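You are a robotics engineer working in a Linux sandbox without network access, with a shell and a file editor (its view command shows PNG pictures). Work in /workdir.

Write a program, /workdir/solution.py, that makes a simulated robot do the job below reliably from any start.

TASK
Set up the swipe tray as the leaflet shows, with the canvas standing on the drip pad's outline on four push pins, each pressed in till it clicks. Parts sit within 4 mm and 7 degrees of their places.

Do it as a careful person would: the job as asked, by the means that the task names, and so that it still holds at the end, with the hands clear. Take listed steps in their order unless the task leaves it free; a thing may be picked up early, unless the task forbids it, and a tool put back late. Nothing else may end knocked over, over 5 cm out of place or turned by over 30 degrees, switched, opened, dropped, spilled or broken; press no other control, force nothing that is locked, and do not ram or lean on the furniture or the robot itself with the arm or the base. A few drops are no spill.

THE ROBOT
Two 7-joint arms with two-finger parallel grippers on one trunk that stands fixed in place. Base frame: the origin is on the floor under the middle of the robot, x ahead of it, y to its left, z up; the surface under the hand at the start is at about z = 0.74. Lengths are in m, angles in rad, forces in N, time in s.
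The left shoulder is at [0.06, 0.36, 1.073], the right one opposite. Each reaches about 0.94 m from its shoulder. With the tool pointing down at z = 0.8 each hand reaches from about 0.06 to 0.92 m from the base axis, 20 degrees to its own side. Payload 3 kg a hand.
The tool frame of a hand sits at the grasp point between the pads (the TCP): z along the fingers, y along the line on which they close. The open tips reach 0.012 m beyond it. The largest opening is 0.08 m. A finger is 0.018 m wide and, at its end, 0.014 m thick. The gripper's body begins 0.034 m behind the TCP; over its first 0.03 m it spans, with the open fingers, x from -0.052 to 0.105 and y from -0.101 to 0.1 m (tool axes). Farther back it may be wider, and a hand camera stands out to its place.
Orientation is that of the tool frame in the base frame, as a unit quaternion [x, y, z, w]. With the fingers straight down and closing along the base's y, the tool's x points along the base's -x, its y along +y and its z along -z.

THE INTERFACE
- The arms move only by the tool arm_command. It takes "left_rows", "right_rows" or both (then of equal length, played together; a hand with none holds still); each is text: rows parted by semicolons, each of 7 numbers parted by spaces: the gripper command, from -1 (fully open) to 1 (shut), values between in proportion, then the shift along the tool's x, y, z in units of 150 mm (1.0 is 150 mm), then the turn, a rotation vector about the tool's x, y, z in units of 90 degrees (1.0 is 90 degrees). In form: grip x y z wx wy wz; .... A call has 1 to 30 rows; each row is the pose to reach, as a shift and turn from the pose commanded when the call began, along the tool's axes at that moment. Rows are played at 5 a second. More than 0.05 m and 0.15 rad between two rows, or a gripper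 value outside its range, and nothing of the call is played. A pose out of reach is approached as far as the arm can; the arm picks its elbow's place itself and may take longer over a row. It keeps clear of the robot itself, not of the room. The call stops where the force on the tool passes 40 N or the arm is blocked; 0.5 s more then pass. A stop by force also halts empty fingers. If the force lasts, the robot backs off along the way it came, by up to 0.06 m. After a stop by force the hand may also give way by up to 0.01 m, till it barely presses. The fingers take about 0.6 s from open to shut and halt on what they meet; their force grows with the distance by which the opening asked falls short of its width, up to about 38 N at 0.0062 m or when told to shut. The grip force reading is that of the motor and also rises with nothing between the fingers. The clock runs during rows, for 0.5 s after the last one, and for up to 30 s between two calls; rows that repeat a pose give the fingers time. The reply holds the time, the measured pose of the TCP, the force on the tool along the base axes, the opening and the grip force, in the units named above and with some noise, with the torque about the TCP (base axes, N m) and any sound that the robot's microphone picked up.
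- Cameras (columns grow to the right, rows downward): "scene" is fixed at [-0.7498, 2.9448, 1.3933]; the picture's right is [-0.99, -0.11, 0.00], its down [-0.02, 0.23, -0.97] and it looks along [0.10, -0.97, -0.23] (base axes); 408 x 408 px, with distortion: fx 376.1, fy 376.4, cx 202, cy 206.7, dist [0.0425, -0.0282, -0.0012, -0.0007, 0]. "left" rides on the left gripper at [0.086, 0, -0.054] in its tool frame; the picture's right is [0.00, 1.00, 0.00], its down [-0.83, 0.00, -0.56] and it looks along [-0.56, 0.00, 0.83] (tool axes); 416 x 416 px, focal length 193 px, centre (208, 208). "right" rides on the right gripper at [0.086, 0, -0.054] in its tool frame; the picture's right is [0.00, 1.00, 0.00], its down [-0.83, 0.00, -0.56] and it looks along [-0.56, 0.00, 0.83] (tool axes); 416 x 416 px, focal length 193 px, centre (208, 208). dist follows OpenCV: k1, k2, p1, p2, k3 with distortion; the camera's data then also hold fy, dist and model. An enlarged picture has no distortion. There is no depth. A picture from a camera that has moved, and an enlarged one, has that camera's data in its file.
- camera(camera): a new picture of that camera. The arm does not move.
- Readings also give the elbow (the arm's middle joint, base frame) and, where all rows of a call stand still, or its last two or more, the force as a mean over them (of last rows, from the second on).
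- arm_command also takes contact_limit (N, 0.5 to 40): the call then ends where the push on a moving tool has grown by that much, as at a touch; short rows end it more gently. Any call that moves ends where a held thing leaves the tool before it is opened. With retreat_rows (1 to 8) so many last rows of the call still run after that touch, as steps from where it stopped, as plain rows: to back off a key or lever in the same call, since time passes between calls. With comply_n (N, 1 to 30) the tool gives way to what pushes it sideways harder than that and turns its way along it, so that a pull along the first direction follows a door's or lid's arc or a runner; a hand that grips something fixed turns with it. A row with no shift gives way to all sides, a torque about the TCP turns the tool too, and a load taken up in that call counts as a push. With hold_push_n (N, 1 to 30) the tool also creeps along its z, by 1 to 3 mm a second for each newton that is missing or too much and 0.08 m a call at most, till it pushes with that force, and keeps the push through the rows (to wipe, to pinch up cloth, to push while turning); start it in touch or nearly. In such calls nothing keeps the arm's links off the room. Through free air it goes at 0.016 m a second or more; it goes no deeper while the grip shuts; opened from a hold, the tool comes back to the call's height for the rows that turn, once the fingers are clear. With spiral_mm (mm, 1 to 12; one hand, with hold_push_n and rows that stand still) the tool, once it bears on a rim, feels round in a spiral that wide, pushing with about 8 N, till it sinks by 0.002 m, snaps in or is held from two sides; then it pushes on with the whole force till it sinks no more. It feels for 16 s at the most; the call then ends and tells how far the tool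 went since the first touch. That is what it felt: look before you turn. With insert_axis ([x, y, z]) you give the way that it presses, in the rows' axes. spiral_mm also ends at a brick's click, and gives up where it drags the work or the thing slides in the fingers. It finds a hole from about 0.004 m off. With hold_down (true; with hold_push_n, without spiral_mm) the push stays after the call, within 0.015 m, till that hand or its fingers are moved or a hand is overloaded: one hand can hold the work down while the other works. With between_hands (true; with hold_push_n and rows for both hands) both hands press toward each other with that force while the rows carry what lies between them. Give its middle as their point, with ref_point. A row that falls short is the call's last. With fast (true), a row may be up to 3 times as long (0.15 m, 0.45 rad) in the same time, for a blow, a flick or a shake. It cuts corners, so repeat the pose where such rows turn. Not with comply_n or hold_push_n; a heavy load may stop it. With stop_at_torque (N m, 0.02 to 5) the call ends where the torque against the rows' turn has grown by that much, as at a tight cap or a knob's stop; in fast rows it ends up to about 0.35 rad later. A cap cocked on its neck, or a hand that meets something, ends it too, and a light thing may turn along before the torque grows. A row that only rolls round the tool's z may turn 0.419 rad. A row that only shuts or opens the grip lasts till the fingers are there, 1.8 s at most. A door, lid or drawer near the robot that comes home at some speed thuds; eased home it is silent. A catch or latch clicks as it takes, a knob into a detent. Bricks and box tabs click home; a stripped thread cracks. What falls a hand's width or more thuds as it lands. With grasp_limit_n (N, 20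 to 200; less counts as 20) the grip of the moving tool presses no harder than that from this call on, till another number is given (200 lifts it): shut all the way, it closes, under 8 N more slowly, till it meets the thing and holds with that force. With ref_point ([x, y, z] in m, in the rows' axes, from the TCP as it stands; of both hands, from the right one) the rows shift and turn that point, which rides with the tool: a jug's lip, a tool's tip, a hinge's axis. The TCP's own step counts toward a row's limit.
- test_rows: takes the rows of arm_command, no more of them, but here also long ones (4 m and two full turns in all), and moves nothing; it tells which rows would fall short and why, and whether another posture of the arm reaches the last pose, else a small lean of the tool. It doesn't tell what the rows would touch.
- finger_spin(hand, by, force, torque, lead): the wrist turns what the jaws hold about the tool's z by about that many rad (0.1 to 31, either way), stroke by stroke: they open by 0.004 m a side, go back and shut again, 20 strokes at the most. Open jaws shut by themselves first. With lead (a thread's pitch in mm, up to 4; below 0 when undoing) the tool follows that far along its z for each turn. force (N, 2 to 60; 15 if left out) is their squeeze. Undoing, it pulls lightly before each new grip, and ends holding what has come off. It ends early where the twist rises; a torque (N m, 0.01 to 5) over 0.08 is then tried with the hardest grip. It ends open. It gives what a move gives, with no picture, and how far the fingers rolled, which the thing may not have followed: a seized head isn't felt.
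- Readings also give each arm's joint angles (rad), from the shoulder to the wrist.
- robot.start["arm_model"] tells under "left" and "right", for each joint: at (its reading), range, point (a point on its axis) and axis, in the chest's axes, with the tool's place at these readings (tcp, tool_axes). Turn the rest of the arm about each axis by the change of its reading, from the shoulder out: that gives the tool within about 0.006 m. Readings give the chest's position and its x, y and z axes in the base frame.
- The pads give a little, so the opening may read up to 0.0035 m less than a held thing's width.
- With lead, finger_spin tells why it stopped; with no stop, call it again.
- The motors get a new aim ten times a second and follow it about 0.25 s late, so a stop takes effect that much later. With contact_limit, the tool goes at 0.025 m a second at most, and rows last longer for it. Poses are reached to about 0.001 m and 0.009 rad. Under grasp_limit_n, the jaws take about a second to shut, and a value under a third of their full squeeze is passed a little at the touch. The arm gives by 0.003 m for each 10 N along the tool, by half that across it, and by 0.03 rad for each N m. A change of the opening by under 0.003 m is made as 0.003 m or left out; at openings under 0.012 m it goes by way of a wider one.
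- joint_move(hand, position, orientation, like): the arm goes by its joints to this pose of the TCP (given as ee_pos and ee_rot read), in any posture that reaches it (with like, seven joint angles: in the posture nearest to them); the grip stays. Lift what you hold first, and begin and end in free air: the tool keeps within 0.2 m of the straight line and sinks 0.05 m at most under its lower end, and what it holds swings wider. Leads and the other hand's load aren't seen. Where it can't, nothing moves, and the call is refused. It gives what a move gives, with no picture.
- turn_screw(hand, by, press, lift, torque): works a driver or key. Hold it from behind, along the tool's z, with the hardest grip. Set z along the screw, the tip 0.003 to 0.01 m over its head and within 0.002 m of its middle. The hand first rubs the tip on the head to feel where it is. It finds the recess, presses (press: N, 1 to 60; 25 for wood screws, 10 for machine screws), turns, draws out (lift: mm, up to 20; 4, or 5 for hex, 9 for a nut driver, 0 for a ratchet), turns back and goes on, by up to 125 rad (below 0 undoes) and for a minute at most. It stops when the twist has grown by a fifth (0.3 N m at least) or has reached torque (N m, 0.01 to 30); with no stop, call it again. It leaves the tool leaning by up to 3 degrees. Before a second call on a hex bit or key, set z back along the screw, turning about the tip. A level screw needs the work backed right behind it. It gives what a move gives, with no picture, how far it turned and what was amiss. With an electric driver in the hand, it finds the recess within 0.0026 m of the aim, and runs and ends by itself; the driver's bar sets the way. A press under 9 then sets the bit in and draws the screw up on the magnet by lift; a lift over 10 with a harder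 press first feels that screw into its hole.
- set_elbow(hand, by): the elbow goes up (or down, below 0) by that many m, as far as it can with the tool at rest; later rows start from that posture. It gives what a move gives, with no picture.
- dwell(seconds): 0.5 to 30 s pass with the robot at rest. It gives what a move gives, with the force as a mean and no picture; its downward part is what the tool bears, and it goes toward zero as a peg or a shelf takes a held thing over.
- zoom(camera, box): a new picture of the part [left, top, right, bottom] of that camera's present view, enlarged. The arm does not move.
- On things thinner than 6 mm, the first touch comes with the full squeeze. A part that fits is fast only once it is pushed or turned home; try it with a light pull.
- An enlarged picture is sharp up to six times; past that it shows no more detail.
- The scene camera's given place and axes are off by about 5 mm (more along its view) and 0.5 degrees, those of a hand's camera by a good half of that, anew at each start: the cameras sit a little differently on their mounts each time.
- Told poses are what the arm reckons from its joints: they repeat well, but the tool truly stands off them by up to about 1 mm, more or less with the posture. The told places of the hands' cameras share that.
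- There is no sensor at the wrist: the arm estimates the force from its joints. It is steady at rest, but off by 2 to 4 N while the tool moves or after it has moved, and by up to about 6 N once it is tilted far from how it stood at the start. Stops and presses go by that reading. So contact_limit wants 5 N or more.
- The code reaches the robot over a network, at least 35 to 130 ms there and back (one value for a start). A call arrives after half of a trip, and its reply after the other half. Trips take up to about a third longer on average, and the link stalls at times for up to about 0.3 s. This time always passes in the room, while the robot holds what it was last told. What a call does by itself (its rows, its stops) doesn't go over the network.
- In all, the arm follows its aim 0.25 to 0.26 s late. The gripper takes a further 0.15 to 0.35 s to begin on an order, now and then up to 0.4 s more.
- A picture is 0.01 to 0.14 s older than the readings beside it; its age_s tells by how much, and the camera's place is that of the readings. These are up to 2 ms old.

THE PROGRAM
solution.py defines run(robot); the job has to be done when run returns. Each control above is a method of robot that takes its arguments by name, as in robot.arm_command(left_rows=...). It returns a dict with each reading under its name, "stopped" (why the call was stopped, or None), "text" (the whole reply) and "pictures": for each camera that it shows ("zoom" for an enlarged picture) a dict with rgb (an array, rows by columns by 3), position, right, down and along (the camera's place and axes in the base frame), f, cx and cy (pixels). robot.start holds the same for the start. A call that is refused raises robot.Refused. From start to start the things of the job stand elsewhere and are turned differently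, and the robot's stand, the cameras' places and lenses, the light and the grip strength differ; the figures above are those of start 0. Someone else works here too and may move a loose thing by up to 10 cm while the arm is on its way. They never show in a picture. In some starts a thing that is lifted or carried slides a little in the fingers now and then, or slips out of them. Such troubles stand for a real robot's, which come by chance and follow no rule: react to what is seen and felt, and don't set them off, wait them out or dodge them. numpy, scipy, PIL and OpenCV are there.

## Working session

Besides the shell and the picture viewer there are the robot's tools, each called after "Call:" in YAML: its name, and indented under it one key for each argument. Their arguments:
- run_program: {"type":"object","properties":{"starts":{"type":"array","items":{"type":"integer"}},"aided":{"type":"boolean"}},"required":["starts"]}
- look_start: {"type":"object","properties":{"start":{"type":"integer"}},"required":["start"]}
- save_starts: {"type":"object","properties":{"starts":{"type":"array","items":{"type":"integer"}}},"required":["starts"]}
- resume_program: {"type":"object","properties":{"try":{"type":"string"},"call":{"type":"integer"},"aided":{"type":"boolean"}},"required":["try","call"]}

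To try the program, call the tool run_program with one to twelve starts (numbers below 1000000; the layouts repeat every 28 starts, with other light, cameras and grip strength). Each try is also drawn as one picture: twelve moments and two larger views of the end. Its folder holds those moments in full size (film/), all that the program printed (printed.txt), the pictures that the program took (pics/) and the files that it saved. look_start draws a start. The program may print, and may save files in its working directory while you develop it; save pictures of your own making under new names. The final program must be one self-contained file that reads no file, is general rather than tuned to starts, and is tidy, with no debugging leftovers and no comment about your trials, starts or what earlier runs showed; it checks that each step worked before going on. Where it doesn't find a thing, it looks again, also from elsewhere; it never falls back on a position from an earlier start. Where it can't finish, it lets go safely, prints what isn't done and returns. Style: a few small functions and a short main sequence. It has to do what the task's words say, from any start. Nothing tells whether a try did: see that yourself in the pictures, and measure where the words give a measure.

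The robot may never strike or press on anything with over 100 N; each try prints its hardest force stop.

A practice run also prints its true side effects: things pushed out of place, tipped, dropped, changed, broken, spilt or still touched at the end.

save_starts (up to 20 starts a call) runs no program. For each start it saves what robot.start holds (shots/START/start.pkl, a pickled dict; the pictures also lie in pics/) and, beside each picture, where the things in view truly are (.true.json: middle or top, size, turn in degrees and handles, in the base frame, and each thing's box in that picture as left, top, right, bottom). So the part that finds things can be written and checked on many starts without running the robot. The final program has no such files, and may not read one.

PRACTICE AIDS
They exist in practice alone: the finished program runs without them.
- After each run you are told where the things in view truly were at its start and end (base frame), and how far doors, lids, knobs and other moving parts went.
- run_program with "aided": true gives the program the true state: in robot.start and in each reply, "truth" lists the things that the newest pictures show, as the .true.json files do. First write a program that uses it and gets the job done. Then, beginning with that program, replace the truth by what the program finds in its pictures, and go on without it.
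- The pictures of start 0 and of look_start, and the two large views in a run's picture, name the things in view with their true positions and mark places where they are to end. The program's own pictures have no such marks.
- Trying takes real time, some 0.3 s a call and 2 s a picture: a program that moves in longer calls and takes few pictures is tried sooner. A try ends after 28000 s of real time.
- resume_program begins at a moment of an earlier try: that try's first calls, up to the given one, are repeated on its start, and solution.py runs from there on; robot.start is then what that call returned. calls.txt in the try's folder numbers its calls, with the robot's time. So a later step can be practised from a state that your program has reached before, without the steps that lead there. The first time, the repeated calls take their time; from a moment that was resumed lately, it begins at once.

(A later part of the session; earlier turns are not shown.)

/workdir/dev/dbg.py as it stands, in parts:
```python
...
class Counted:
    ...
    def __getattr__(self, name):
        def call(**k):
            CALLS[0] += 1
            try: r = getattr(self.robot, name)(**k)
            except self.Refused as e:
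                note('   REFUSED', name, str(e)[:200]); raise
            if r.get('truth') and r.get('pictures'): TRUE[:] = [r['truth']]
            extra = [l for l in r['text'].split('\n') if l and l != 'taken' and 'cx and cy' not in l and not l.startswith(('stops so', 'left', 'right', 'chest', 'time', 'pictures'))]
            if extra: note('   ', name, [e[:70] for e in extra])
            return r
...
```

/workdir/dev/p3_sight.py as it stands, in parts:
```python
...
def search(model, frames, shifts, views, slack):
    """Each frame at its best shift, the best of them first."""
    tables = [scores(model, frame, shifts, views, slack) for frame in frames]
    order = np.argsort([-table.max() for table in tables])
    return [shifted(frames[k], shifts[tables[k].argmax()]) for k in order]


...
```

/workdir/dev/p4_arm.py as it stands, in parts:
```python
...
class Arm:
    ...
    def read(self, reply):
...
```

```bash
cd /workdir && cat > /tmp/tr.py <<'E'
import sys,re
L=open(f'/workdir/runs/{sys.argv[1]}/log.txt').read().split('\n')
pat=sys.argv[2] if len(sys.argv)>2 else 'TROUB|INJ|SLIP|drag|stopped'
lo=int(sys.argv[3]) if len(sys.argv)>3 else 0; hi=int(sys.argv[4]) if len(sys.argv)>4 else 99999
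for l in L:
    if l and re.search(pat,l) and lo<=int(l.split()[0][1:])<=hi: print(l.replace('| tilt ','t').replace(' dir ',' d').replace(' yaw ',' y')[:int(sys.argv[5]) if len(sys.argv)>5 else 190])
E
python3 /tmp/tr.py 031_start27
```

```text
c103     arm_command ['head pan, tilt: [-0.148, 0.887]', 'stopped in row 7 (left hand): the force on the tool changed by as much'] 
c159     arm_command ['head pan, tilt: [-0.148, 0.887]', 'stopped in row 8 (left hand): the force on the tool changed by as much'] 
c316     arm_command ['head pan, tilt: [-0.148, 0.887]', 'stopped in row 8 (left hand): the force on the tool changed by as much'] 
c403     arm_command ['head pan, tilt: [-0.148, 0.887]', 'stopped in row 1 (right hand): the force on the tool changed by as muc'] 
c424 INJECTED DROP copper pot [619.2 -45.0 797.4 t0.1 d-22.0 y-13.7] 
c425 TROUBLE injected drop let_fall:2100 < play:2107 < carry:759 < deliver:1621 < lay_off:1681 < advance:1703 < install:1713 < put_in:1926 < persist:2083 
c499     arm_command ['head pan, tilt: [-0.148, 0.887]', 'stopped in row 1 (left hand): the force on the tool changed by as much'] 
c519 INJECTED DROP teal pot [587.7 -406.2 834.0 t0.3 d69.5 y2.0] 
c520 TROUBLE injected drop let_fall:2100 < play:2107 < carry:759 < deliver:1621 < lay_off:1681 < advance:1703 < install:1713 < put_in:1926 < persist:2083 
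c572     arm_command ['head pan, tilt: [-0.148, 0.887]', 'stopped in row 1 (right hand): the force on the tool changed by as muc'] 
c613 TROUBLE something has been moved confirm:1427 < pick:1550 < advance:1702 < install:1713 < put_in:1926 < persist:2083 
c647     arm_command ['head pan, tilt: [-0.148, 0.887]', 'stopped in row 1 (right hand): the force on the tool changed by as muc'] 
c673     arm_command ['head pan, tilt: [-0.148, 0.887]', 'stopped in row 1 (right hand): the force on the tool changed by as muc'] 
c691 INJECTED DROP card [648.0 -347.5 813.8 t2.4 d-1.1 y2.7] 
c692 TROUBLE injected drop let_fall:2100 < play:2107 < carry:759 < deliver:1621 < lay_off:1681 < advance:1703 < install:1713 < put_in:1926 < persist:2083 
c722 INJECTED DROP card [533.4 -385.1 763.6 t88.1 d179.9 y174.1] 
c723 TROUBLE injected drop let_fall:2100 < play:2107 < carry:759 < deliver:1621 < lay_off:1681 < advance:1703 < install:1713 < put_in:1926 < persist:2083 
c750     arm_command ['head pan, tilt: [-0.148, 0.887]', 'stopped in row 2 (right hand): the force on the tool changed by as muc'] 
c753 INJECTED DROP card [469.2 -104.2 850.1 t52.8 d-20.8 y-88.4] 
c754 TROUBLE injected drop let_fall:2100 < play:2107 < carry:759 < deliver:1621 < lay_off:1681 < advance:1703 < install:1713 < put_in:1926 < persist:2083 
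c798     arm_command ['head pan, tilt: [-0.148, 0.887]', 'stopped in row 1 (left hand): the force on the tool changed by as much'] 
c817     arm_command ['head pan, tilt: [-0.148, 0.887]', 'stopped in row 1 (left hand): the force on the tool changed by as much'] 
c820     arm_command ['head pan, tilt: [-0.148, 0.887]', 'stopped in row 1 (left hand): the force on the tool changed by as much'] 
c823     arm_command ['head pan, tilt: [-0.148, 0.887]', 'stopped in row 1 (left hand): the force on the tool changed by as much'] 
c832 TROUBLE something has been moved confirm:1427 < pick:1550 < advance:1702 < install:1713 < put_in:1926 < persist:2083 
c866     arm_command ['head pan, tilt: [-0.148, 0.887]', 'stopped in row 1 (left hand): the force on the tool changed by as much'] 
c885     arm_command ['head pan, tilt: [-0.148, 0.887]', 'stopped in row 1 (left hand): the force on the tool changed by as much'] 
c905 INJECTED DROP stylus [597.0 -374.0 826.2 t0.7 d-110.3 y5.3] 
c906 TROUBLE injected drop let_fall:2100 < play:2107 < carry:759 < deliver:1621 < lay_off:1681 < advance:1703 < install:1713 < put_in:1926 < persist:2083 
c938 INJECTED DROP stylus [563.4 -429.3 774.8 t82.2 d87.6 y157.7] 
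c939 TROUBLE injected drop let_fall:2100 < play:2107 < carry:759 < deliver:1621 < lay_off:1681 < advance:1703 < install:1713 < put_in:1926 < persist:2083 
c970 INJECTED DROP stylus [470.9 -357.4 805.2 t49.6 d-167.1 y172.3] 
c971 TROUBLE injected drop let_fall:2100 < play:2107 < carry:759 < deliver:1621 < lay_off:1681 < advance:1703 < install:1713 < put_in:1926 < persist:2083 
c1006     arm_command ['head pan, tilt: [-0.148, 0.887]', 'stopped in row 1 (right hand): the force on the tool changed by as muc'] 
c1040 INJECTED DROP stylus [480.0 -386.1 766.2 t90.5 d-179.7 y-13.7] 
c1041 TROUBLE injected drop let_fall:2100 < play:2107 < carry:759 < deliver:1621 < lay_off:1681 < advance:1703 < install:1713 < put_in:1926 < persist:2083 
c1071     arm_command ['head pan, tilt: [-0.148, 0.887]', 'stopped in row 7 (right hand): the force on the tool passed its limit '] 
c1073     arm_command ['head pan, tilt: [-0.148, 0.887]', 'stopped in row 3 (right hand): the force on the tool passed its limit '] 
c1075     arm_command ['head pan, tilt: [-0.148, 0.887]', 'stopped in row 3 (right hand): the force on the tool passed its limit '] 
c1077     arm_command ['head pan, tilt: [-0.148, 0.887]', 'stopped in row 4 (right hand): the force on the tool passed its limit '] 
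c1079     arm_command ['head pan, tilt: [-0.148, 0.887]', 'stopped in row 4 (right hand): the force on the tool passed its limit '] 
c1080     arm_command ['head pan, tilt: [-0.148, 0.887]', 'stopped in row 1 (right hand): the force on the tool passed its limit '] 
c1082 TROUBLE the right arm finds no free way travel:716 < carry:764 < deliver:1621 < lay_off:1681 < advance:1703 < install:1713 < put_in:1926 < persist:2083 
c1085 TROUBLE the right arm finds no free way travel:716 < go:691 < park:1112 < use:1116 < glance:1141 < spot_board:1156 < follow_board:1165 < regroup:1948 < persist:2080 
c1088 TROUBLE the right arm finds no free way travel:716 < go:691 < park:1112 < use:1116 < glance:1141 < spot_board:1156 < follow_board:1165 < regroup:1948 < persist:2080 
c1091 TROUBLE the right arm finds no free way travel:716 < go:691 < park:1112 < use:1116 < glance:1141 < spot_board:1156 < follow_board:1165 < regroup:1948 < persist:2080 
c1092     arm_command ['head pan, tilt: [-0.148, 0.887]', 'stopped in row 2 (right hand): the force on the tool changed by as muc'] 
```

```bash
cd /workdir && for s in 22 23 24 25 26; do echo == $s; python3 /tmp/tr.py 031_start$s 'TROUB|INJ|SLIP|drag |stopped' 0 99999 130; done
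```

```text
== 22
c402 INJECTED DROP white pot [719.3 115.3 799.7 t3.8 d137.7 y23.6] 
c403 TROUBLE injected drop let_fall:2100 < play:2107 < carry:759 < deliver:1621 < lay_off:1681 < advance:1703 < install:1713 < put
c490 TROUBLE the white pot is not where it was inspect:1414 < install:1710 < put_in:1926 < persist:2083 
c526 TROUBLE the white pot is not where it was inspect:1414 < install:1710 < put_in:1926 < persist:2083 
c587 TROUBLE something has been moved confirm:1427 < pick:1550 < advance:1702 < install:1713 < put_in:1926 < persist:2083 
c661 TROUBLE the white pot is not where it was inspect:1414 < install:1710 < put_in:1926 < persist:2083 
c707 TROUBLE the fingers missed the white pot pick:1555 < advance:1702 < install:1713 < put_in:1926 < persist:2083 
c794 TROUBLE the white pot is not where it was inspect:1414 < install:1710 < put_in:1926 < persist:2083 
c878 TROUBLE the white pot is not where it was inspect:1414 < install:1710 < put_in:1926 < persist:2083 
== 23
c114     arm_command ['stopped in row 7 (left hand): the force on the tool changed by as much'] 
c167     arm_command ['stopped in row 1 (left hand): the force on the tool changed by as much'] 
c188     arm_command ['stopped in row 8 (left hand): the force on the tool changed by as much'] 
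c256     arm_command ['stopped in row 5 (left hand): the force on the tool changed by as much'] 
c346     arm_command ['stopped in row 8 (right hand): the force on the tool changed by as muc'] 
c403     arm_command ['stopped in row 6 (left hand): the force on the tool changed by as much'] 
c454 INJECTED DROP copper pot [521.4 156.2 801.2 t0.3 d-70.9 y-44.8] 
c455 TROUBLE injected drop let_fall:2100 < play:2107 < carry:759 < deliver:1621 < lay_off:1681 < advance:1703 < install:1713 < put
c497     arm_command ['stopped in row 1 (right hand): the force on the tool changed by as muc'] 
c523     arm_command ['stopped in row 1 (right hand): the force on the tool changed by as muc'] 
c565 TROUBLE the right hand was held up reach:772 < travel:720 < pick:1548 < advance:1702 < install:1713 < put_in:1926 < persist:2
c598     arm_command ['stopped in row 1 (right hand): the force on the tool changed by as muc'] 
c616 INJECTED DROP card [447.5 -77.9 842.5 t1.5 d21.4 y37.6] 
c617 TROUBLE injected drop let_fall:2100 < play:2107 < carry:759 < deliver:1621 < lay_off:1681 < advance:1703 < install:1713 < put
c646 INJECTED DROP card [378.8 213.4 827.5 t1.4 d67.8 y89.0] 
c647 TROUBLE injected drop let_fall:2100 < play:2107 < carry:759 < deliver:1621 < lay_off:1681 < advance:1703 < install:1713 < put
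c673 TROUBLE something has been moved confirm:1427 < pick:1550 < advance:1702 < install:1713 < put_in:1926 < persist:2083 
c717     arm_command ['stopped in row 1 (left hand): the force on the tool changed by as much'] 
c720     arm_command ['stopped in row 1 (left hand): the force on the tool changed by as much'] 
c723     arm_command ['stopped in row 1 (left hand): the force on the tool changed by as much'] 
c743 INJECTED DROP stylus [387.7 -98.0 874.9 t0.1 d-118.5 y43.5] 
c744 TROUBLE injected drop let_fall:2100 < play:2107 < carry:759 < deliver:1621 < lay_off:1681 < advance:1703 < install:1713 < put
c792 INJECTED DROP stylus [434.4 -215.3 769.6 t93.1 d-30.5 y168.2] 
c793 TROUBLE injected drop let_fall:2100 < play:2107 < carry:759 < deliver:1621 < lay_off:1681 < advance:1703 < install:1713 < put
c828     arm_command ['stopped in row 1 (right hand): the force on the tool changed by as muc'] 
c847     arm_command ['stopped in row 1 (right hand): the force on the tool changed by as muc'] 
c881 INJECTED DROP stylus [433.5 -234.4 767.5 t90.1 d-30.1 y149.9] 
c882 TROUBLE injected drop let_fall:2100 < play:2107 < carry:759 < deliver:1621 < lay_off:1681 < advance:1703 < install:1713 < put
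c909     arm_command ['stopped in row 2 (right hand): the force on the tool changed by as muc'] 
c918     arm_command ['stopped in row 1 (right hand): the force on the tool changed by as muc'] 
c933 INJECTED DROP stylus [434.1 -288.7 767.5 t90.1 d-29.9 y-146.9] 
c934 TROUBLE injected drop let_fall:2100 < play:2107 < carry:759 < deliver:1621 < lay_off:1681 < advance:1703 < install:1713 < put
c969     arm_command ['stopped in row 1 (right hand): the force on the tool changed by as muc'] 
c1007     arm_command ['stopped in row 1 (right hand): the force on the tool changed by as muc'] 
c1066 TROUBLE the stylus does not come to sit install:1716 < put_in:1926 < persist:2083 
c1101     arm_command ['stopped in row 1 (right hand): the force on the tool changed by as muc'] 
c1120     arm_command ['stopped in row 1 (right hand): the force on the tool changed by as muc'] 
c1158     arm_command ['stopped in row 1 (right hand): the force on the tool changed by as muc'] 
c1177     arm_command ['stopped in row 1 (right hand): the force on the tool changed by as muc'] 
c1196     arm_command ['stopped in row 1 (right hand): the force on the tool changed by as muc'] 
c1198 TROUBLE the stylus does not come to sit install:1716 < put_in:1926 < persist:2083 
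c1233     arm_command ['stopped in row 1 (right hand): the force on the tool changed by as muc'] 
c1286 INJECTED DROP stylus [433.1 -234.5 767.1 t90.2 d-60.0 y120.0] 
c1287 TROUBLE injected drop let_fall:2100 < play:2107 < carry:759 < deliver:1621 < lay_off:1681 < advance:1703 < install:1713 < pu
c1322     arm_command ['stopped in row 1 (right hand): the force on the tool changed by as muc'] 
c1337 INJECTED DROP stylus [434.0 -235.1 767.3 t89.9 d120.3 y120.3] 
c1338 TROUBLE injected drop let_fall:2100 < play:2107 < carry:759 < deliver:1621 < lay_off:1681 < advance:1703 < install:1713 < pu
== 24
c138     arm_command ['stopped in row 8 (left hand): the force on the tool changed by as much'] 
c196     arm_command ['stopped in row 8 (left hand): the force on the tool changed by as much'] 
c270 TROUBLE the fingers missed the pin pick:1555 < advance:1702 < install:1713 < pin_canvas:1789 < persist:2083 
c309     arm_command ['stopped in row 1 (left hand): the force on the tool changed by as much'] 
c349     arm_command ['stopped in row 8 (left hand): the force on the tool changed by as much'] 
c456 INJECTED DROP copper pot [672.6 -55.5 800.4 t0.2 d-105.1 y-13.0] 
c457 TROUBLE injected drop let_fall:2100 < play:2107 < carry:759 < deliver:1621 < lay_off:1681 < advance:1703 < install:1713 < put
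c511     arm_command ['stopped in row 1 (left hand): the force on the tool changed by as much'] 
c536     arm_command ['stopped in row 1 (right hand): the force on the tool changed by as muc'] 
c561     arm_command ['stopped in row 1 (right hand): the force on the tool changed by as muc'] 
c631 INJECTED DROP card [699.2 -347.4 814.9 t1.1 d-24.2 y3.5] 
c632 TROUBLE injected drop let_fall:2100 < play:2107 < carry:759 < deliver:1621 < lay_off:1681 < advance:1703 < install:1713 < put
c657     arm_command ['stopped in row 2 (right hand): the force on the tool changed by as muc'] 
c657 drag card [781.2 -352.7 750.6 t96.2 d-92.6 y92.5] [781.2 -352.7 763.7 t180.0 d0.0 y-90.0] [25.0, 0.0, 0.0] [781.3 -353.0 762.
c669     arm_command ['stopped in row 2 (right hand): the force on the tool changed by as muc'] 
c669 drag card [806.5 -348.9 733.2 t89.4 d-87.3 y-0.2] [816.5 -369.1 751.8 t180.0 d0.0 y-90.0] [15.0, 0.0, 0.0] [816.2 -368.7 755.
c681     arm_command ['stopped in row 2 (right hand): the force on the tool changed by as muc'] 
c681 drag card [821.6 -350.7 734.3 t87.8 d-87.9 y-9.8] [841.7 -355.8 751.4 t180.0 d0.0 y-60.0] [15.0, 0.0, 0.0] [841.8 -355.5 755.
c689 TROUBLE the card is not where it was inspect:1414 < install:1710 < put_in:1926 < persist:2083 
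c717 INJECTED DROP card [699.4 -203.2 841.9 t62.3 d158.5 y108.6] 
c718 TROUBLE injected drop let_fall:2100 < play:2107 < carry:759 < deliver:1621 < lay_off:1681 < advance:1703 < install:1713 < put
c792 TROUBLE the left hand was held up reach:772 < swing:640 < swing:2115 < swing:643 < swing:2115 < swing:643 < swing:2115 < trav
c864 TROUBLE the left hand was held up reach:772 < swing:640 < swing:2115 < swing:643 < swing:2115 < swing:643 < swing:2115 < trav
c936 TROUBLE the left hand was held up reach:772 < swing:640 < swing:2115 < swing:643 < swing:2115 < swing:643 < swing:2115 < trav
c1008 TROUBLE the left hand was held up reach:772 < swing:640 < swing:2115 < swing:643 < swing:2115 < swing:643 < swing:2115 < tra
c1080 TROUBLE the left hand was held up reach:772 < swing:640 < swing:2115 < swing:643 < swing:2115 < swing:643 < swing:2115 < tra
== 25
c133     arm_command ['head pan, tilt: [-0.017, 0.895]', 'stopped in row 7 (left hand): the force on the tool changed by as much']
c204     arm_command ['head pan, tilt: [-0.017, 0.895]', 'stopped in row 7 (left hand): the force on the tool changed by as much']
c256     arm_command ['head pan, tilt: [-0.017, 0.895]', 'stopped in row 8 (left hand): the force on the tool changed by as much']
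c331     arm_command ['head pan, tilt: [-0.017, 0.895]', 'stopped in row 8 (left hand): the force on the tool changed by as much']
c441 INJECTED DROP copper pot [576.6 -174.9 799.4 t0.1 d-66.1 y-11.0] 
c442 TROUBLE injected drop let_fall:2100 < play:2107 < carry:759 < deliver:1621 < lay_off:1681 < advance:1703 < install:1713 < put
c481     arm_command ['head pan, tilt: [-0.017, 0.895]', 'stopped in row 1 (right hand): the force on the tool changed by as muc']
c507     arm_command ['head pan, tilt: [-0.017, 0.895]', 'stopped in row 1 (right hand): the force on the tool changed by as muc']
c557     arm_command ['head pan, tilt: [-0.017, 0.895]', 'stopped in row 1 (right hand): the force on the tool changed by as muc']
c600 INJECTED DROP card [613.6 -289.0 800.2 t0.6 d-15.4 y10.6] 
c601 TROUBLE injected drop let_fall:2100 < play:2107 < carry:759 < deliver:1621 < lay_off:1681 < advance:1703 < install:1713 < put
c627     arm_command ['head pan, tilt: [-0.017, 0.895]', 'stopped in row 2 (right hand): the force on the tool changed by as muc']
c627 drag card [636.6 -268.4 763.9 t74.5 d22.4 y-4.6] [636.6 -268.4 777.7 t180.0 d0.0 y-90.0] [-41.6, -17.2, 0.0] [636.7 -268.9 78
c638     arm_command ['head pan, tilt: [-0.017, 0.895]', 'stopped in row 2 (right hand): the force on the tool changed by as muc']
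c638 drag card [618.1 -276.6 760.0 t108.7 d-154.0 y0.4] [618.1 -276.6 774.5 t180.0 d0.0 y-90.0] [-21.2, -21.2, 0.0] [619.0 -276.7 
c649     arm_command ['head pan, tilt: [-0.017, 0.895]', 'stopped in row 2 (right hand): the force on the tool changed by as muc']
c649 drag card [614.6 -279.1 760.9 t104.1 d-154.6 y-11.6] [614.6 -279.1 774.8 t180.0 d0.0 y-90.0] [-17.7, -17.7, 0.0] [614.6 -279.
c660     arm_command ['head pan, tilt: [-0.017, 0.895]', 'stopped in row 2 (right hand): the force on the tool changed by as muc']
c660 drag card [614.2 -280.0 761.1 t104.0 d-153.6 y-11.5] [614.2 -280.0 775.0 t180.0 d0.0 y-90.0] [-17.7, -17.7, 0.0] [613.9 -280.
c671     arm_command ['head pan, tilt: [-0.017, 0.895]', 'stopped in row 2 (right hand): the force on the tool changed by as muc']
c671 drag card [614.1 -280.2 761.1 t104.0 d-153.6 y-11.6] [614.1 -280.2 775.0 t180.0 d0.0 y-90.0] [-18.5, -7.7, 0.0] [614.2 -280.8
c682     arm_command ['head pan, tilt: [-0.017, 0.895]', 'stopped in row 2 (right hand): the force on the tool changed by as muc']
c682 drag card [614.4 -281.5 762.2 t104.6 d-151.7 y-10.0] [614.4 -281.5 776.1 t180.0 d0.0 y-90.0] [-18.5, -7.7, 0.0] [614.8 -282.3
c685 TROUBLE the card does not come to sit install:1716 < put_in:1926 < persist:2083 
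c711     arm_command ['head pan, tilt: [-0.017, 0.895]', 'stopped in row 2 (right hand): the force on the tool changed by as muc']
c711 drag card [626.8 -273.2 765.6 t85.7 d27.6 y-52.5] [626.8 -273.2 780.2 t180.0 d0.0 y-90.0] [-27.7, -11.5, 0.0] [626.8 -272.7 7
c722     arm_command ['head pan, tilt: [-0.017, 0.895]', 'stopped in row 2 (right hand): the force on the tool changed by as muc']
c722 drag card [625.5 -273.1 764.3 t86.5 d28.1 y-53.5] [625.5 -273.1 778.8 t180.0 d0.0 y-30.0] [-27.7, -11.5, 0.0] [626.1 -272.9 7
c733     arm_command ['head pan, tilt: [-0.017, 0.895]', 'stopped in row 2 (right hand): the force on the tool changed by as muc']
c733 drag card [616.4 -278.7 763.0 t76.6 d30.8 y1.2] [616.4 -278.7 776.7 t180.0 d0.0 y-30.0] [-17.7, -17.7, 0.0] [616.6 -278.3 778
c744     arm_command ['head pan, tilt: [-0.017, 0.895]', 'stopped in row 2 (right hand): the force on the tool changed by as muc']
c744 drag card [606.3 -287.0 752.1 t85.4 d27.3 y18.6] [606.3 -287.0 765.0 t180.0 d0.0 y-90.0] [-13.9, -5.7, 0.0] [606.4 -286.8 765
c764     arm_command ['head pan, tilt: [-0.017, 0.895]', 'stopped in row 1 (right hand): the force on the tool changed by as muc']
c775     arm_command ['head pan, tilt: [-0.017, 0.895]', 'stopped in row 2 (right hand): the force on the tool passed its limit ']
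c778 INJECTED DROP card [536.6 -390.4 763.1 t88.9 d-176.2 y158.3] 
c779 TROUBLE injected drop let_fall:2100 < play:2107 < carry:759 < deliver:1621 < lay_off:1681 < advance:1703 < install:1713 < put
c813     arm_command ['head pan, tilt: [-0.017, 0.895]', 'stopped in row 1 (right hand): the force on the tool changed by as muc']
c831     arm_command ['head pan, tilt: [-0.017, 0.895]', 'stopped in row 1 (right hand): the force on the tool changed by as muc']
c849     arm_command ['head pan, tilt: [-0.017, 0.895]', 'stopped in row 1 (right hand): the force on the tool changed by as muc']
c867     arm_command ['head pan, tilt: [-0.017, 0.895]', 'stopped in row 1 (right hand): the force on the tool changed by as muc']
c881 INJECTED DROP card [537.2 -390.7 761.7 t87.9 d0.5 y-10.8] 
c882 TROUBLE injected drop let_fall:2100 < play:2107 < carry:759 < deliver:1621 < lay_off:1681 < advance:1703 < install:1713 < put
c917     arm_command ['head pan, tilt: [-0.017, 0.895]', 'stopped in row 1 (right hand): the force on the tool changed by as muc']
c928     arm_command ['head pan, tilt: [-0.017, 0.895]', 'stopped in row 2 (right hand): the force on the tool changed by as muc']
c928 TROUBLE the right hand was held up reach:772 < pick:1551 < advance:1702 < install:1713 < put_in:1926 < persist:2083 
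c965     arm_command ['head pan, tilt: [-0.017, 0.895]', 'stopped in row 1 (right hand): the force on the tool changed by as muc']
c968     arm_command ['head pan, tilt: [-0.017, 0.895]', 'stopped in row 1 (right hand): the force on the tool changed by as muc']
c971     arm_command ['head pan, tilt: [-0.017, 0.895]', 'stopped in row 1 (right hand): the force on the tool changed by as muc']
c992 INJECTED DROP stylus [505.1 -222.5 864.7 t0.8 d-35.4 y13.1] 
c993 TROUBLE injected drop let_fall:2100 < play:2107 < carry:759 < deliver:1621 < lay_off:1681 < advance:1703 < install:1713 < put
c1023     arm_command ['head pan, tilt: [-0.017, 0.895]', 'heard: thud', 'stopped in row 12 (right hand): the held thing left the 
c1023 SLIP stylus [554.1 -313.5 796.9 t59.2 d-166.8 y-170.0] [542.7 -316.7 814.3 t168.7 d-174.9 y-167.4] 
c1023 TROUBLE the stylus has slipped out read:599 < play:616 < play:2108 < carry:759 < deliver:1621 < lay_off:1681 < advance:1703 
c1055 INJECTED DROP stylus [545.1 -288.6 782.5 t76.1 d-176.5 y177.3] 
c1056 TROUBLE injected drop let_fall:2100 < play:2107 < carry:759 < deliver:1621 < lay_off:1681 < advance:1703 < install:1713 < pu
c1091     arm_command ['head pan, tilt: [-0.017, 0.895]', 'stopped in row 1 (right hand): the force on the tool changed by as muc'
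c1110     arm_command ['head pan, tilt: [-0.017, 0.895]', 'stopped in row 1 (right hand): the force on the tool changed by as muc'
c1130     arm_command ['head pan, tilt: [-0.017, 0.895]', 'stopped in row 1 (right hand): the force on the tool changed by as muc'
c1145 INJECTED DROP stylus [482.1 -390.6 766.9 t90.1 d120.5 y-138.2] 
c1146 TROUBLE injected drop let_fall:2100 < play:2107 < carry:759 < deliver:1621 < lay_off:1681 < advance:1703 < install:1713 < pu
c1173     arm_command ['head pan, tilt: [-0.017, 0.895]', 'stopped in row 2 (right hand): the force on the tool changed by as muc'
c1183     arm_command ['head pan, tilt: [-0.017, 0.895]', 'stopped in row 2 (right hand): the force on the tool changed by as muc'
c1224     arm_command ['head pan, tilt: [-0.017, 0.895]', 'stopped in row 1 (left hand): the force on the tool changed by as much'
c1243     arm_command ['head pan, tilt: [-0.017, 0.895]', 'stopped in row 1 (left hand): the force on the tool changed by as much'
c1262     arm_command ['head pan, tilt: [-0.017, 0.895]', 'stopped in row 1 (left hand): the force on the tool changed by as much'
c1277 INJECTED DROP copper pot [621.7 55.7 798.3 t0.2 d178.1 y-11.4] 
c1278 TROUBLE injected drop let_fall:2100 < play:2107 < carry:759 < deliver:1621 < lay_off:1681 < advance:1703 < install:1713 < pu
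== 26
c61     arm_command ['stopped in row 3 (left hand): the held thing left the tool; the comman'] 
c61 SLIP canvas [505.9 214.1 804.1 t0.7 d-57.9 y-161.4] [564.1 167.7 811.6 t179.5 d113.4 y18.6] 
c61 TROUBLE the canvas has slipped out read:599 < play:616 < play:2108 < carry:759 < deliver:1621 < lay_off:1681 < advance:1703 < 
c116     arm_command ['stopped in row 1 (left hand): the force on the tool changed by as much'] 
c178     arm_command ['stopped in row 7 (left hand): the force on the tool changed by as much'] 
c286     arm_command ['stopped in row 6 (left hand): the held thing left the tool; the comman'] 
c286 SLIP pin [414.7 335.6 776.7 t90.1 d117.8 y-151.2] [409.6 345.8 783.2 t159.8 d-73.9 y119.3] 
c286 TROUBLE the pin has slipped out read:599 < play:616 < play:2108 < carry:759 < deliver:1621 < lay_off:1681 < advance:1703 < in
c347     arm_command ['stopped in row 7 (left hand): the force on the tool changed by as much'] 
c509     arm_command ['stopped in row 12 (right hand): the held thing left the tool; the comm'] 
c509 SLIP white pot [643.2 -67.7 800.7 t0.2 d-163.4 y-17.5] [643.4 -67.8 820.7 t179.7 d85.2 y-62.7] 
c509 TROUBLE the white pot has slipped out read:599 < play:616 < play:2108 < carry:759 < deliver:1621 < lay_off:1681 < advance:170
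c564     arm_command ['stopped in row 1 (left hand): the force on the tool changed by as much'] 
c567     arm_command ['stopped in row 1 (left hand): the force on the tool changed by as much'] 
c570     arm_command ['stopped in row 1 (left hand): the force on the tool changed by as much'] 
c576 TROUBLE the white pot is not where it was inspect:1414 < install:1710 < put_in:1926 < persist:2083 
c651 INJECTED DROP teal pot [590.3 -412.5 823.4 t73.7 d-68.8 y-16.9] 
c652 TROUBLE injected drop let_fall:2100 < play:2107 < carry:759 < deliver:1621 < lay_off:1681 < advance:1703 < install:1713 < put
c689 INJECTED DROP teal pot [524.0 -457.4 813.9 t91.4 d-71.3 y85.2] 
c690 TROUBLE injected drop let_fall:2100 < play:2107 < carry:759 < deliver:1621 < lay_off:1681 < advance:1703 < install:1713 < put
c766 INJECTED DROP navy pot [619.1 -144.0 801.1 t0.6 d174.6 y-24.0] 
c767 TROUBLE injected drop let_fall:2100 < play:2107 < carry:759 < deliver:1621 < lay_off:1681 < advance:1703 < install:1713 < put
c819     arm_command ['stopped in row 1 (left hand): the force on the tool changed by as much'] 
c830 TROUBLE the umber pot is not where it was inspect:1414 < install:1710 < put_in:1926 < persist:2083 
c863     arm_command ['stopped in row 1 (right hand): the force on the tool changed by as muc'] 
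c907 INJECTED DROP card [613.5 -290.7 799.9 t3.0 d3.0 y9.9] 
c908 TROUBLE injected drop let_fall:2100 < play:2107 < carry:759 < deliver:1621 < lay_off:1681 < advance:1703 < install:1713 < put
c934     arm_command ['stopped in row 2 (right hand): the force on the tool changed by as muc'] 
c934 drag card [635.9 -262.6 766.5 t79.3 d6.2 y-37.4] [635.9 -262.6 779.9 t180.0 d0.0 y-60.0] [-41.6, -17.2, 0.0] [636.6 -262.7 78
c945     arm_command ['stopped in row 2 (right hand): the force on the tool changed by as muc'] 
c945 drag card [635.5 -263.4 766.0 t86.1 d7.0 y-73.9] [635.5 -263.4 780.6 t180.0 d0.0 y-30.0] [-37.0, -15.3, 0.0] [634.9 -263.5 78
c956     arm_command ['stopped in row 2 (right hand): the force on the tool changed by as muc'] 
c956 drag card [635.5 -263.7 765.3 t86.1 d8.8 y-71.7] [635.5 -263.7 779.9 t180.0 d0.0 y-30.0] [-31.8, -31.8, 0.0] [636.1 -264.2 78
c967     arm_command ['stopped in row 2 (right hand): the force on the tool changed by as muc'] 
c967 drag card [635.1 -265.2 765.5 t85.9 d10.4 y-70.3] [635.1 -265.2 780.3 t180.0 d0.0 y-60.0] [-37.0, -15.3, 0.0] [634.8 -264.9 7
c978     arm_command ['stopped in row 2 (right hand): the force on the tool changed by as muc'] 
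c978 drag card [635.5 -264.7 765.7 t86.1 d11.9 y-68.8] [635.5 -264.7 780.3 t180.0 d0.0 y-30.0] [-37.0, -15.3, 0.0] [635.8 -264.0 7
c989     arm_command ['stopped in row 2 (right hand): the force on the tool changed by as muc'] 
c989 drag card [634.0 -267.2 766.3 t79.0 d14.6 y-39.7] [634.0 -267.2 780.3 t180.0 d0.0 y-60.0] [-37.0, -15.3, 0.0] [634.0 -267.4 7
c992 TROUBLE the card does not come to sit install:1716 < put_in:1926 < persist:2083 
c1018     arm_command ['stopped in row 2 (right hand): the force on the tool changed by as muc'] 
c1018 drag card [635.0 -267.1 766.8 t82.6 d14.7 y-46.5] [635.0 -267.1 780.7 t180.0 d0.0 y-60.0] [-37.0, -15.3, 0.0] [635.5 -266.9 
c1029     arm_command ['stopped in row 2 (right hand): the force on the tool changed by as muc'] 
c1029 drag card [633.8 -268.6 766.5 t81.7 d16.7 y-49.5] [633.8 -268.6 780.5 t180.0 d0.0 y-60.0] [-32.3, -13.4, 0.0] [633.6 -269.1 
c1040     arm_command ['stopped in row 2 (right hand): the force on the tool changed by as muc'] 
c1040 drag card [633.7 -268.3 766.4 t86.4 d17.6 y-64.3] [633.7 -268.3 780.9 t180.0 d0.0 y-60.0] [-32.3, -13.4, 0.0] [634.0 -268.9 
c1052     arm_command ['stopped in row 2 (right hand): the force on the tool changed by as muc'] 
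c1052 drag card [631.8 -268.5 766.3 t86.1 d18.2 y-63.0] [631.8 -268.5 780.8 t180.0 d0.0 y-60.0] [-32.3, -13.4, 0.0] [632.1 -269.0 
c1063     arm_command ['stopped in row 2 (right hand): the force on the tool changed by as muc'] 
c1063 drag card [626.4 -269.7 766.1 t86.2 d19.5 y-61.4] [626.4 -269.7 780.7 t180.0 d0.0 y-60.0] [-27.7, -11.5, 0.0] [626.1 -269.5 
c1074     arm_command ['stopped in row 2 (right hand): the force on the tool changed by as muc'] 
c1074 drag card [619.6 -273.8 762.9 t75.7 d20.3 y-9.9] [619.6 -273.8 776.7 t180.0 d0.0 y-30.0] [-17.7, -17.7, 0.0] [620.1 -273.8 7
c1077 TROUBLE the card does not come to sit install:1716 < put_in:1926 < persist:2083 
c1103     arm_command ['stopped in row 2 (right hand): the force on the tool changed by as muc'] 
c1103 drag card [610.7 -279.1 752.3 t83.6 d16.0 y9.2] [610.7 -279.1 765.3 t180.0 d0.0 y-90.0] [-13.9, -5.7, 0.0] [611.3 -279.3 766
c1115     arm_command ['stopped in row 2 (right hand): the force on the tool changed by as muc'] 
c1115 drag card [597.4 -286.0 752.4 t84.1 d15.5 y9.6] [597.4 -286.0 765.4 t180.0 d0.0 y-90.0] [-15.0, 0.0, 0.0] [597.7 -285.8 766.
c1127     arm_command ['stopped in row 2 (right hand): the force on the tool changed by as muc'] 
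c1127 drag card [581.9 -285.2 752.7 t84.3 d15.3 y10.0] [581.9 -285.2 765.7 t180.0 d0.0 y-60.0] [15.0, 0.0, 0.0] [582.2 -284.9 766.
c1140     arm_command ['stopped in row 2 (right hand): the force on the tool changed by as muc'] 
c1140 drag card [596.8 -284.5 752.9 t83.3 d15.4 y20.8] [596.8 -284.5 765.9 t180.0 d0.0 y-90.0] [-15.0, 0.0, 0.0] [597.4 -284.5 766
c1152     arm_command ['stopped in row 2 (right hand): the force on the tool changed by as muc'] 
c1152 drag card [581.9 -284.6 752.9 t84.5 d15.4 y12.8] [581.9 -284.6 765.8 t180.0 d0.0 y-60.0] [15.0, 0.0, 0.0] [582.0 -285.0 766.
c1165     arm_command ['stopped in row 2 (right hand): the force on the tool changed by as muc'] 
c1165 drag card [596.4 -284.3 752.7 t83.7 d15.4 y13.3] [596.4 -284.3 765.6 t180.0 d0.0 y-90.0] [-15.0, 0.0, 0.0] [596.7 -284.2 766
c1169 TROUBLE the card does not come to sit install:1716 < put_in:1926 < persist:2083 
c1195     arm_command ['stopped in row 2 (right hand): the force on the tool changed by as muc'] 
c1195 drag card [582.2 -283.6 752.2 t84.0 d15.6 y9.3] [582.2 -283.6 765.4 t180.0 d0.0 y-60.0] [15.0, 0.0, 0.0] [581.8 -284.0 766.4
c1208     arm_command ['stopped in row 2 (right hand): the force on the tool changed by as muc'] 
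c1208 drag card [597.0 -284.4 752.5 t83.5 d14.9 y13.0] [597.0 -284.4 765.5 t180.0 d0.0 y-90.0] [-15.0, 0.0, 0.0] [597.2 -283.7 766
c1220     arm_command ['stopped in row 2 (right hand): the force on the tool changed by as muc'] 
c1220 drag card [581.9 -284.8 752.6 t83.9 d15.0 y9.6] [581.9 -284.8 765.6 t180.0 d0.0 y-60.0] [15.0, 0.0, 0.0] [582.1 -284.3 766.5
c1233     arm_command ['stopped in row 2 (right hand): the force on the tool changed by as muc'] 
c1233 drag card [596.9 -284.4 752.9 t83.6 d14.9 y14.3] [596.9 -284.4 765.9 t180.0 d0.0 y-90.0] [-15.0, 0.0, 0.0] [596.9 -284.1 766
c1245     arm_command ['stopped in row 2 (right hand): the force on the tool changed by as muc'] 
c1245 drag card [582.1 -284.4 752.5 t83.9 d14.9 y10.9] [582.1 -284.4 765.6 t180.0 d0.0 y-60.0] [15.0, 0.0, 0.0] [581.8 -283.8 766.
c1258     arm_command ['stopped in row 2 (right hand): the force on the tool changed by as muc'] 
c1258 drag card [596.7 -285.3 752.6 t83.7 d14.8 y10.6] [596.7 -285.3 765.6 t180.0 d0.0 y-90.0] [-15.0, 0.0, 0.0] [597.4 -285.0 766
c1262 TROUBLE the card does not come to sit install:1716 < put_in:1926 < persist:2083 
c1288     arm_command ['stopped in row 2 (right hand): the force on the tool changed by as muc'] 
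c1288 drag card [581.9 -283.7 751.6 t84.5 d15.1 y8.8] [581.9 -283.7 764.5 t180.0 d0.0 y-60.0] [15.0, 0.0, 0.0] [582.1 -283.1 766.3
c1300     arm_command ['stopped in row 2 (right hand): the force on the tool changed by as muc'] 
c1300 drag card [596.4 -285.4 752.7 t83.7 d14.7 y11.4] [596.4 -285.4 765.7 t180.0 d0.0 y-90.0] [-15.0, 0.0, 0.0] [597.0 -285.1 766
c1311     arm_command ['stopped in row 2 (right hand): the force on the tool changed by as muc'] 
c1311 drag card [581.2 -285.9 752.5 t84.0 d14.7 y9.1] [581.2 -285.9 765.6 t180.0 d0.0 y-60.0] [15.0, 0.0, 0.0] [581.3 -285.5 766.5
c1324     arm_command ['stopped in row 2 (right hand): the force on the tool changed by as muc'] 
c1324 drag card [595.2 -286.1 752.5 t83.9 d14.6 y11.4] [595.2 -286.1 765.4 t180.0 d0.0 y-90.0] [-15.0, 0.0, 0.0] [596.4 -285.3 766
c1336     arm_command ['stopped in row 2 (right hand): the force on the tool changed by as muc'] 
c1336 drag card [579.9 -286.9 752.6 t83.8 d14.7 y10.7] [579.9 -286.9 765.6 t180.0 d0.0 y-60.0] [15.0, 0.0, 0.0] [580.2 -286.6 766.
c1349     arm_command ['stopped in row 2 (right hand): the force on the tool changed by as muc'] 
c1349 drag card [594.3 -286.1 752.2 t84.5 d14.4 y12.1] [594.3 -286.1 765.1 t180.0 d0.0 y-90.0] [-15.0, 0.0, 0.0] [594.0 -286.2 766
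c1353 TROUBLE the card does not come to sit install:1716 < put_in:1926 < persist:2083 
c1379     arm_command ['stopped in row 2 (right hand): the force on the tool changed by as muc'] 
c1379 drag card [580.2 -285.5 752.0 t84.2 d14.8 y8.9] [580.2 -285.5 765.1 t180.0 d0.0 y-60.0] [15.0, 0.0, 0.0] [580.8 -285.8 766.6
c1392     arm_command ['stopped in row 2 (right hand): the force on the tool changed by as muc'] 
c1392 drag card [595.0 -285.6 752.7 t83.8 d14.3 y11.5] [595.0 -285.6 765.8 t180.0 d0.0 y-90.0] [-15.0, 0.0, 0.0] [595.3 -285.6 766
c1404     arm_command ['stopped in row 2 (right hand): the force on the tool changed by as muc'] 
c1404 drag card [580.0 -286.0 752.4 t84.3 d14.6 y9.1] [580.0 -286.0 765.3 t180.0 d0.0 y-60.0] [15.0, 0.0, 0.0] [580.3 -286.2 766.4
c1417     arm_command ['stopped in row 2 (right hand): the force on the tool changed by as muc'] 
c1417 drag card [593.8 -285.9 752.5 t83.8 d14.5 y14.6] [593.8 -285.9 765.5 t180.0 d0.0 y-90.0] [-15.0, 0.0, 0.0] [594.1 -286.4 766
c1429     arm_command ['stopped in row 2 (right hand): the force on the tool changed by as muc'] 
c1429 drag card [579.4 -285.7 752.9 t83.4 d14.5 y13.8] [579.4 -285.7 765.9 t180.0 d0.0 y-60.0] [15.0, 0.0, 0.0] [579.9 -285.4 766.
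c1441     arm_command ['stopped in row 2 (right hand): the force on the tool changed by as muc'] 
c1441 drag card [592.8 -285.6 752.3 t83.9 d14.5 y12.5] [592.8 -285.6 765.2 t180.0 d0.0 y-60.0] [-15.0, 0.0, 0.0] [593.1 -285.4 766
c1445 TROUBLE the card does not come to sit install:1716 < put_in:1926 < persist:2083 
c1471     arm_command ['stopped in row 2 (right hand): the force on the tool changed by as muc'] 
c1471 drag card [578.3 -284.7 751.8 t84.4 d14.8 y9.5] [578.3 -284.7 764.8 t180.0 d0.0 y-60.0] [15.0, 0.0, 0.0] [579.2 -283.8 766.4
c1483     arm_command ['stopped in row 2 (right hand): the force on the tool changed by as muc'] 
c1483 drag card [592.4 -285.4 752.5 t83.8 d14.6 y9.1] [592.4 -285.4 765.5 t180.0 d0.0 y-60.0] [-15.0, 0.0, 0.0] [592.7 -285.0 766.
c1495     arm_command ['stopped in row 2 (right hand): the force on the tool changed by as muc'] 
c1495 drag card [577.5 -285.1 752.5 t84.1 d14.6 y11.4] [577.5 -285.1 765.5 t180.0 d0.0 y-90.0] [15.0, 0.0, 0.0] [578.0 -284.8 766.
c1507     arm_command ['stopped in row 2 (right hand): the force on the tool changed by as muc'] 
c1507 drag card [591.2 -285.0 752.5 t84.3 d14.5 y7.8] [591.2 -285.0 765.5 t180.0 d0.0 y-60.0] [-15.0, 0.0, 0.0] [591.6 -285.2 766.
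c1519     arm_command ['stopped in row 2 (right hand): the force on the tool changed by as muc'] 
c1519 drag card [576.4 -284.9 752.3 t84.0 d14.7 y11.7] [576.4 -284.9 765.3 t180.0 d0.0 y-90.0] [15.0, 0.0, 0.0] [576.8 -284.7 766.
c1531     arm_command ['stopped in row 2 (right hand): the force on the tool changed by as muc'] 
c1531 drag card [591.7 -284.4 752.7 t83.5 d14.7 y16.8] [591.7 -284.4 765.7 t180.0 d0.0 y-60.0] [-15.0, 0.0, 0.0] [592.2 -284.7 766
c1535 TROUBLE the card does not come to sit install:1716 < put_in:1926 < persist:2083 
```

```bash
cd /workdir && sed -i "s/'stops so', 'left'/'head pan', 'stops so', 'left'/" dev/dbg.py; python3 /tmp/tr.py 031_start27 . 1041 1085 230 | grep -v "head pan, tilt: \[[-0-9., ]*\]'\] *$" | sed "s/'head pan[^']*', //" | grep -v "plan "; sed -n '1066,1074p' runs/031_start27/calls.txt | cut -c1-330
```

```text
c1041 TROUBLE injected drop let_fall:2100 < play:2107 < carry:759 < deliver:1621 < lay_off:1681 < advance:1703 < install:1713 < put_in:1926 < persist:2083 
c1048 board [475.1 -84.8 751.3 t0.0 d4.4 y-0.4] 0.949 0.9319 [-3.4, 1.1, 0.0] #196
c1053 board anew [479.4 -85.9 751.1 t0.0 d20.5 y0.1] 0.683 [4.3, -1.1, -0.2] #197
c1059 survey (75, -300) [479.4 -85.9 751.1 t0.0 d20.5 y0.1] #198
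c1059 found stylus 0 [476.9 -385.8 751.7 t90.0 d180.0 y180.0] 0.8157 
c1059 STEP put_in stylus 4 380 
c1063 inspect stylus [482.4 -386.9 753.5 t89.6 d179.8 y111.8] 0.6379 [5.5, -1.0, 1.8] [] ERR [0.4, -0.9, -0.5] [-5.1, 0.2, -2.3] tilt 90/89.6/90.0 #199
c1067 confirm [481.4 -386.6 753.5 t89.6 d179.5 y179.5] 0.5197 [-1.0, 0.2, -0.0] #200
c1069 gripped right stylus [464.5 -386.8 763.5 t160.4 d-0.1 y179.8] [-13.5 -0.0 15.4 t110.0 d-0.1 y-0.1] 0.0087 0.0079 4 
c1070 lifted [2.4, 1.0, 0.0] 7.7 
c1071     arm_command ['stopped in row 7 (right hand): the force on the tool passed its limit '] 
c1072 lifted [2.3, -0.4, -1.7] 7.7 
c1073     arm_command ['stopped in row 3 (right hand): the force on the tool passed its limit '] 
c1074 lifted [2.6, -3.2, -0.4] 7.7 
c1075     arm_command ['stopped in row 3 (right hand): the force on the tool passed its limit '] 
c1076 lifted [4.1, -1.7, -1.4] 7.7 
c1077     arm_command ['stopped in row 4 (right hand): the force on the tool passed its limit '] 
c1078 lifted [3.0, 1.0, -2.4] 7.7 
c1079     arm_command ['stopped in row 4 (right hand): the force on the tool passed its limit '] 
c1080     arm_command ['stopped in row 1 (right hand): the force on the tool passed its limit '] 
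c1080 lifted [5.4, -3.0, 1.4] 7.7 
c1081 carry 43 [777.7, 826.7, 775.1, 789.6] 
c1082 carry by joints [548.8 -414.5 789.2 t168.9 d31.0 y-116.4] [490.1 -458.4 789.6 t140.0 d120.1 y-60.0] 
c1082 TROUBLE the right arm finds no free way travel:716 < carry:764 < deliver:1621 < lay_off:1681 < advance:1703 < install:1713 < put_in:1926 < persist:2083 
c1085 TROUBLE the right arm finds no free way travel:716 < go:691 < park:1112 < use:1116 < glance:1141 < spot_board:1156 < follow_board:1165 < regroup:1948 < persist:2080 
1066 1955.4 s arm_command
1067 1955.5 s zoom
1068 1958.6 s arm_command
1069 1959.6 s arm_command
1070 1960.5 s arm_command
1071 1962.4 s arm_command
1072 1963.3 s arm_command
1073 1964.4 s arm_command
1074 1965.4 s arm_command
```

```bash
cd /workdir && cat > /tmp/t.sh <<'E'
python3 /tmp/tr.py "$1" "${2:-.}" ${3:-0} ${4:-99999} ${5:-200} | grep -v "head pan, tilt: \[[-0-9., ]*\]'\] *$" | sed "s/'head pan[^']*', //; s/the force on the tool //"
E
chmod +x /tmp/t.sh; /tmp/t.sh 031_start25 . 765 778 | grep -v "plan "; echo; /tmp/t.sh 030_start10 'lifted|gripped' 0 300 130; echo; grep -h lifted runs/03[01]*/log.txt | python3 -c "
import sys,re,numpy as np
a=np.array([[float(x) for x in re.findall(r'-?[\d.]+(?:e-?\d+)?',l.split('lifted')[1])] for l in sys.stdin]); print(len(a)); print(np.percentile(a[:,2],[0,2,5,50,95,100]),np.percentile(a[:,3],[0,2,5,50,95,100]))"
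```

```text
c770 inspect card [536.5 -392.1 751.5 t96.1 d-149.5 y34.3] 0.6599 [-0.9, -1.1, -1.6] [] ERR [-1.5, -1.1, -0.5] [-0.6, 0.1, 1.1] tilt 87/96.1/88.4 #138
c774 confirm [537.4 -391.8 751.5 t96.1 d-149.4 y34.3] 0.5289 [0.9, 0.3, -0.0] #139
c775     arm_command ['stopped in row 2 (right hand): passed its limit '] 
c776 gripped right card [512.2 -406.4 762.5 t176.0 d-154.8 y-149.6] [-28.9 -0.0 9.0 t80.0 d-0.2 y179.7] 0.07 0.0688 4 
c777 carry 10 [777.8, 778.4, 764.5, 777.6] 
c778 INJECTED DROP card [536.6 -390.4 763.1 t88.9 d-176.2 y158.3] 

c62 gripped left canvas [500.1 382.5 765.2 t179.8 d44.9 y179.8] [-40.3 -62.7 7.9 t179.9 d29.9 y-0.2] 0.03 0.0247 8 
c85 gripped left pin [758.7 133.5 761.5 t175.8 d76.4 y-165.5] [-4.1 -0.9 10.2 t90.1 d-59.6 y-118.8] 0.03061 0.0293 2 
c86 lifted [-0.2, 0.7, -1.5] -0.1 
c103 gripped left pin [632.4 249.2 766.0 t156.2 d92.7 y92.7] [7.3 -0.3 9.6 t109.9 d-180.0 y180.0] 0.02208 0.0209 2 
c104 lifted [-0.4, -0.3, 2.1] 2.1 
c121 gripped left pin [572.2 321.8 771.9 t150.3 d19.5 y-159.8] [-1.4 0.3 8.5 t170.4 d-2.3 y0.0] 0.02208 0.0211 2 
c122 lifted [0.1, 0.9, -0.5] 0.1 
c153 gripped left pin [719.7 250.2 765.3 t155.6 d-7.7 y172.2] [-8.1 -0.7 9.3 t110.0 d0.1 y-0.1] 0.02208 0.0209 4 
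c154 lifted [-0.6, 1.0, 1.3] 1.2 
c171 gripped left pin [579.2 264.0 772.0 t149.7 d-61.0 y119.1] [-1.4 0.6 8.8 t170.1 d-0.7 y-0.0] 0.02208 0.0209 2 
c172 lifted [1.3, -0.5, 0.6] 0.6 
c203 gripped left pin [588.0 481.6 756.6 t156.4 d153.6 y154.3] [8.3 -0.1 10.0 t109.8 d180.0 y-179.2] 0.02208 0.0209 2 
c204 lifted [0.1, -1.5, 1.2] 0.3 
c221 gripped left pin [580.3 310.7 771.5 t149.8 d59.6 y59.8] [1.4 -0.3 8.5 t170.0 d179.8 y-179.9] 0.02208 0.0206 2 
c222 lifted [-0.1, 0.4, 0.3] 0.8 
c263 gripped left pin [685.6 383.9 781.9 t179.1 d29.8 y-134.7] [0.3 0.2 9.0 t179.6 d-179.0 y-134.7] 0.02208 0.0209 4 
c264 lifted [2.6, -0.1, -6.1] 1.8 
c266 lifted [-3.0, -2.5, -11.1] 1.8 
c268 lifted [3.9, 0.1, -7.2] 1.8 
c270 lifted [-0.3, 0.5, -11.8] 1.8 
c272 lifted [0.1, -0.6, -12.3] 1.8 
c274 lifted [0.7, -0.6, 1.5] 1.8 

226
[-12.3    -5.45   -2.775  -0.7     1.4     2.8  ] [-3.9   -1.9   -1.475  0.7    3.175  7.7  ]
```

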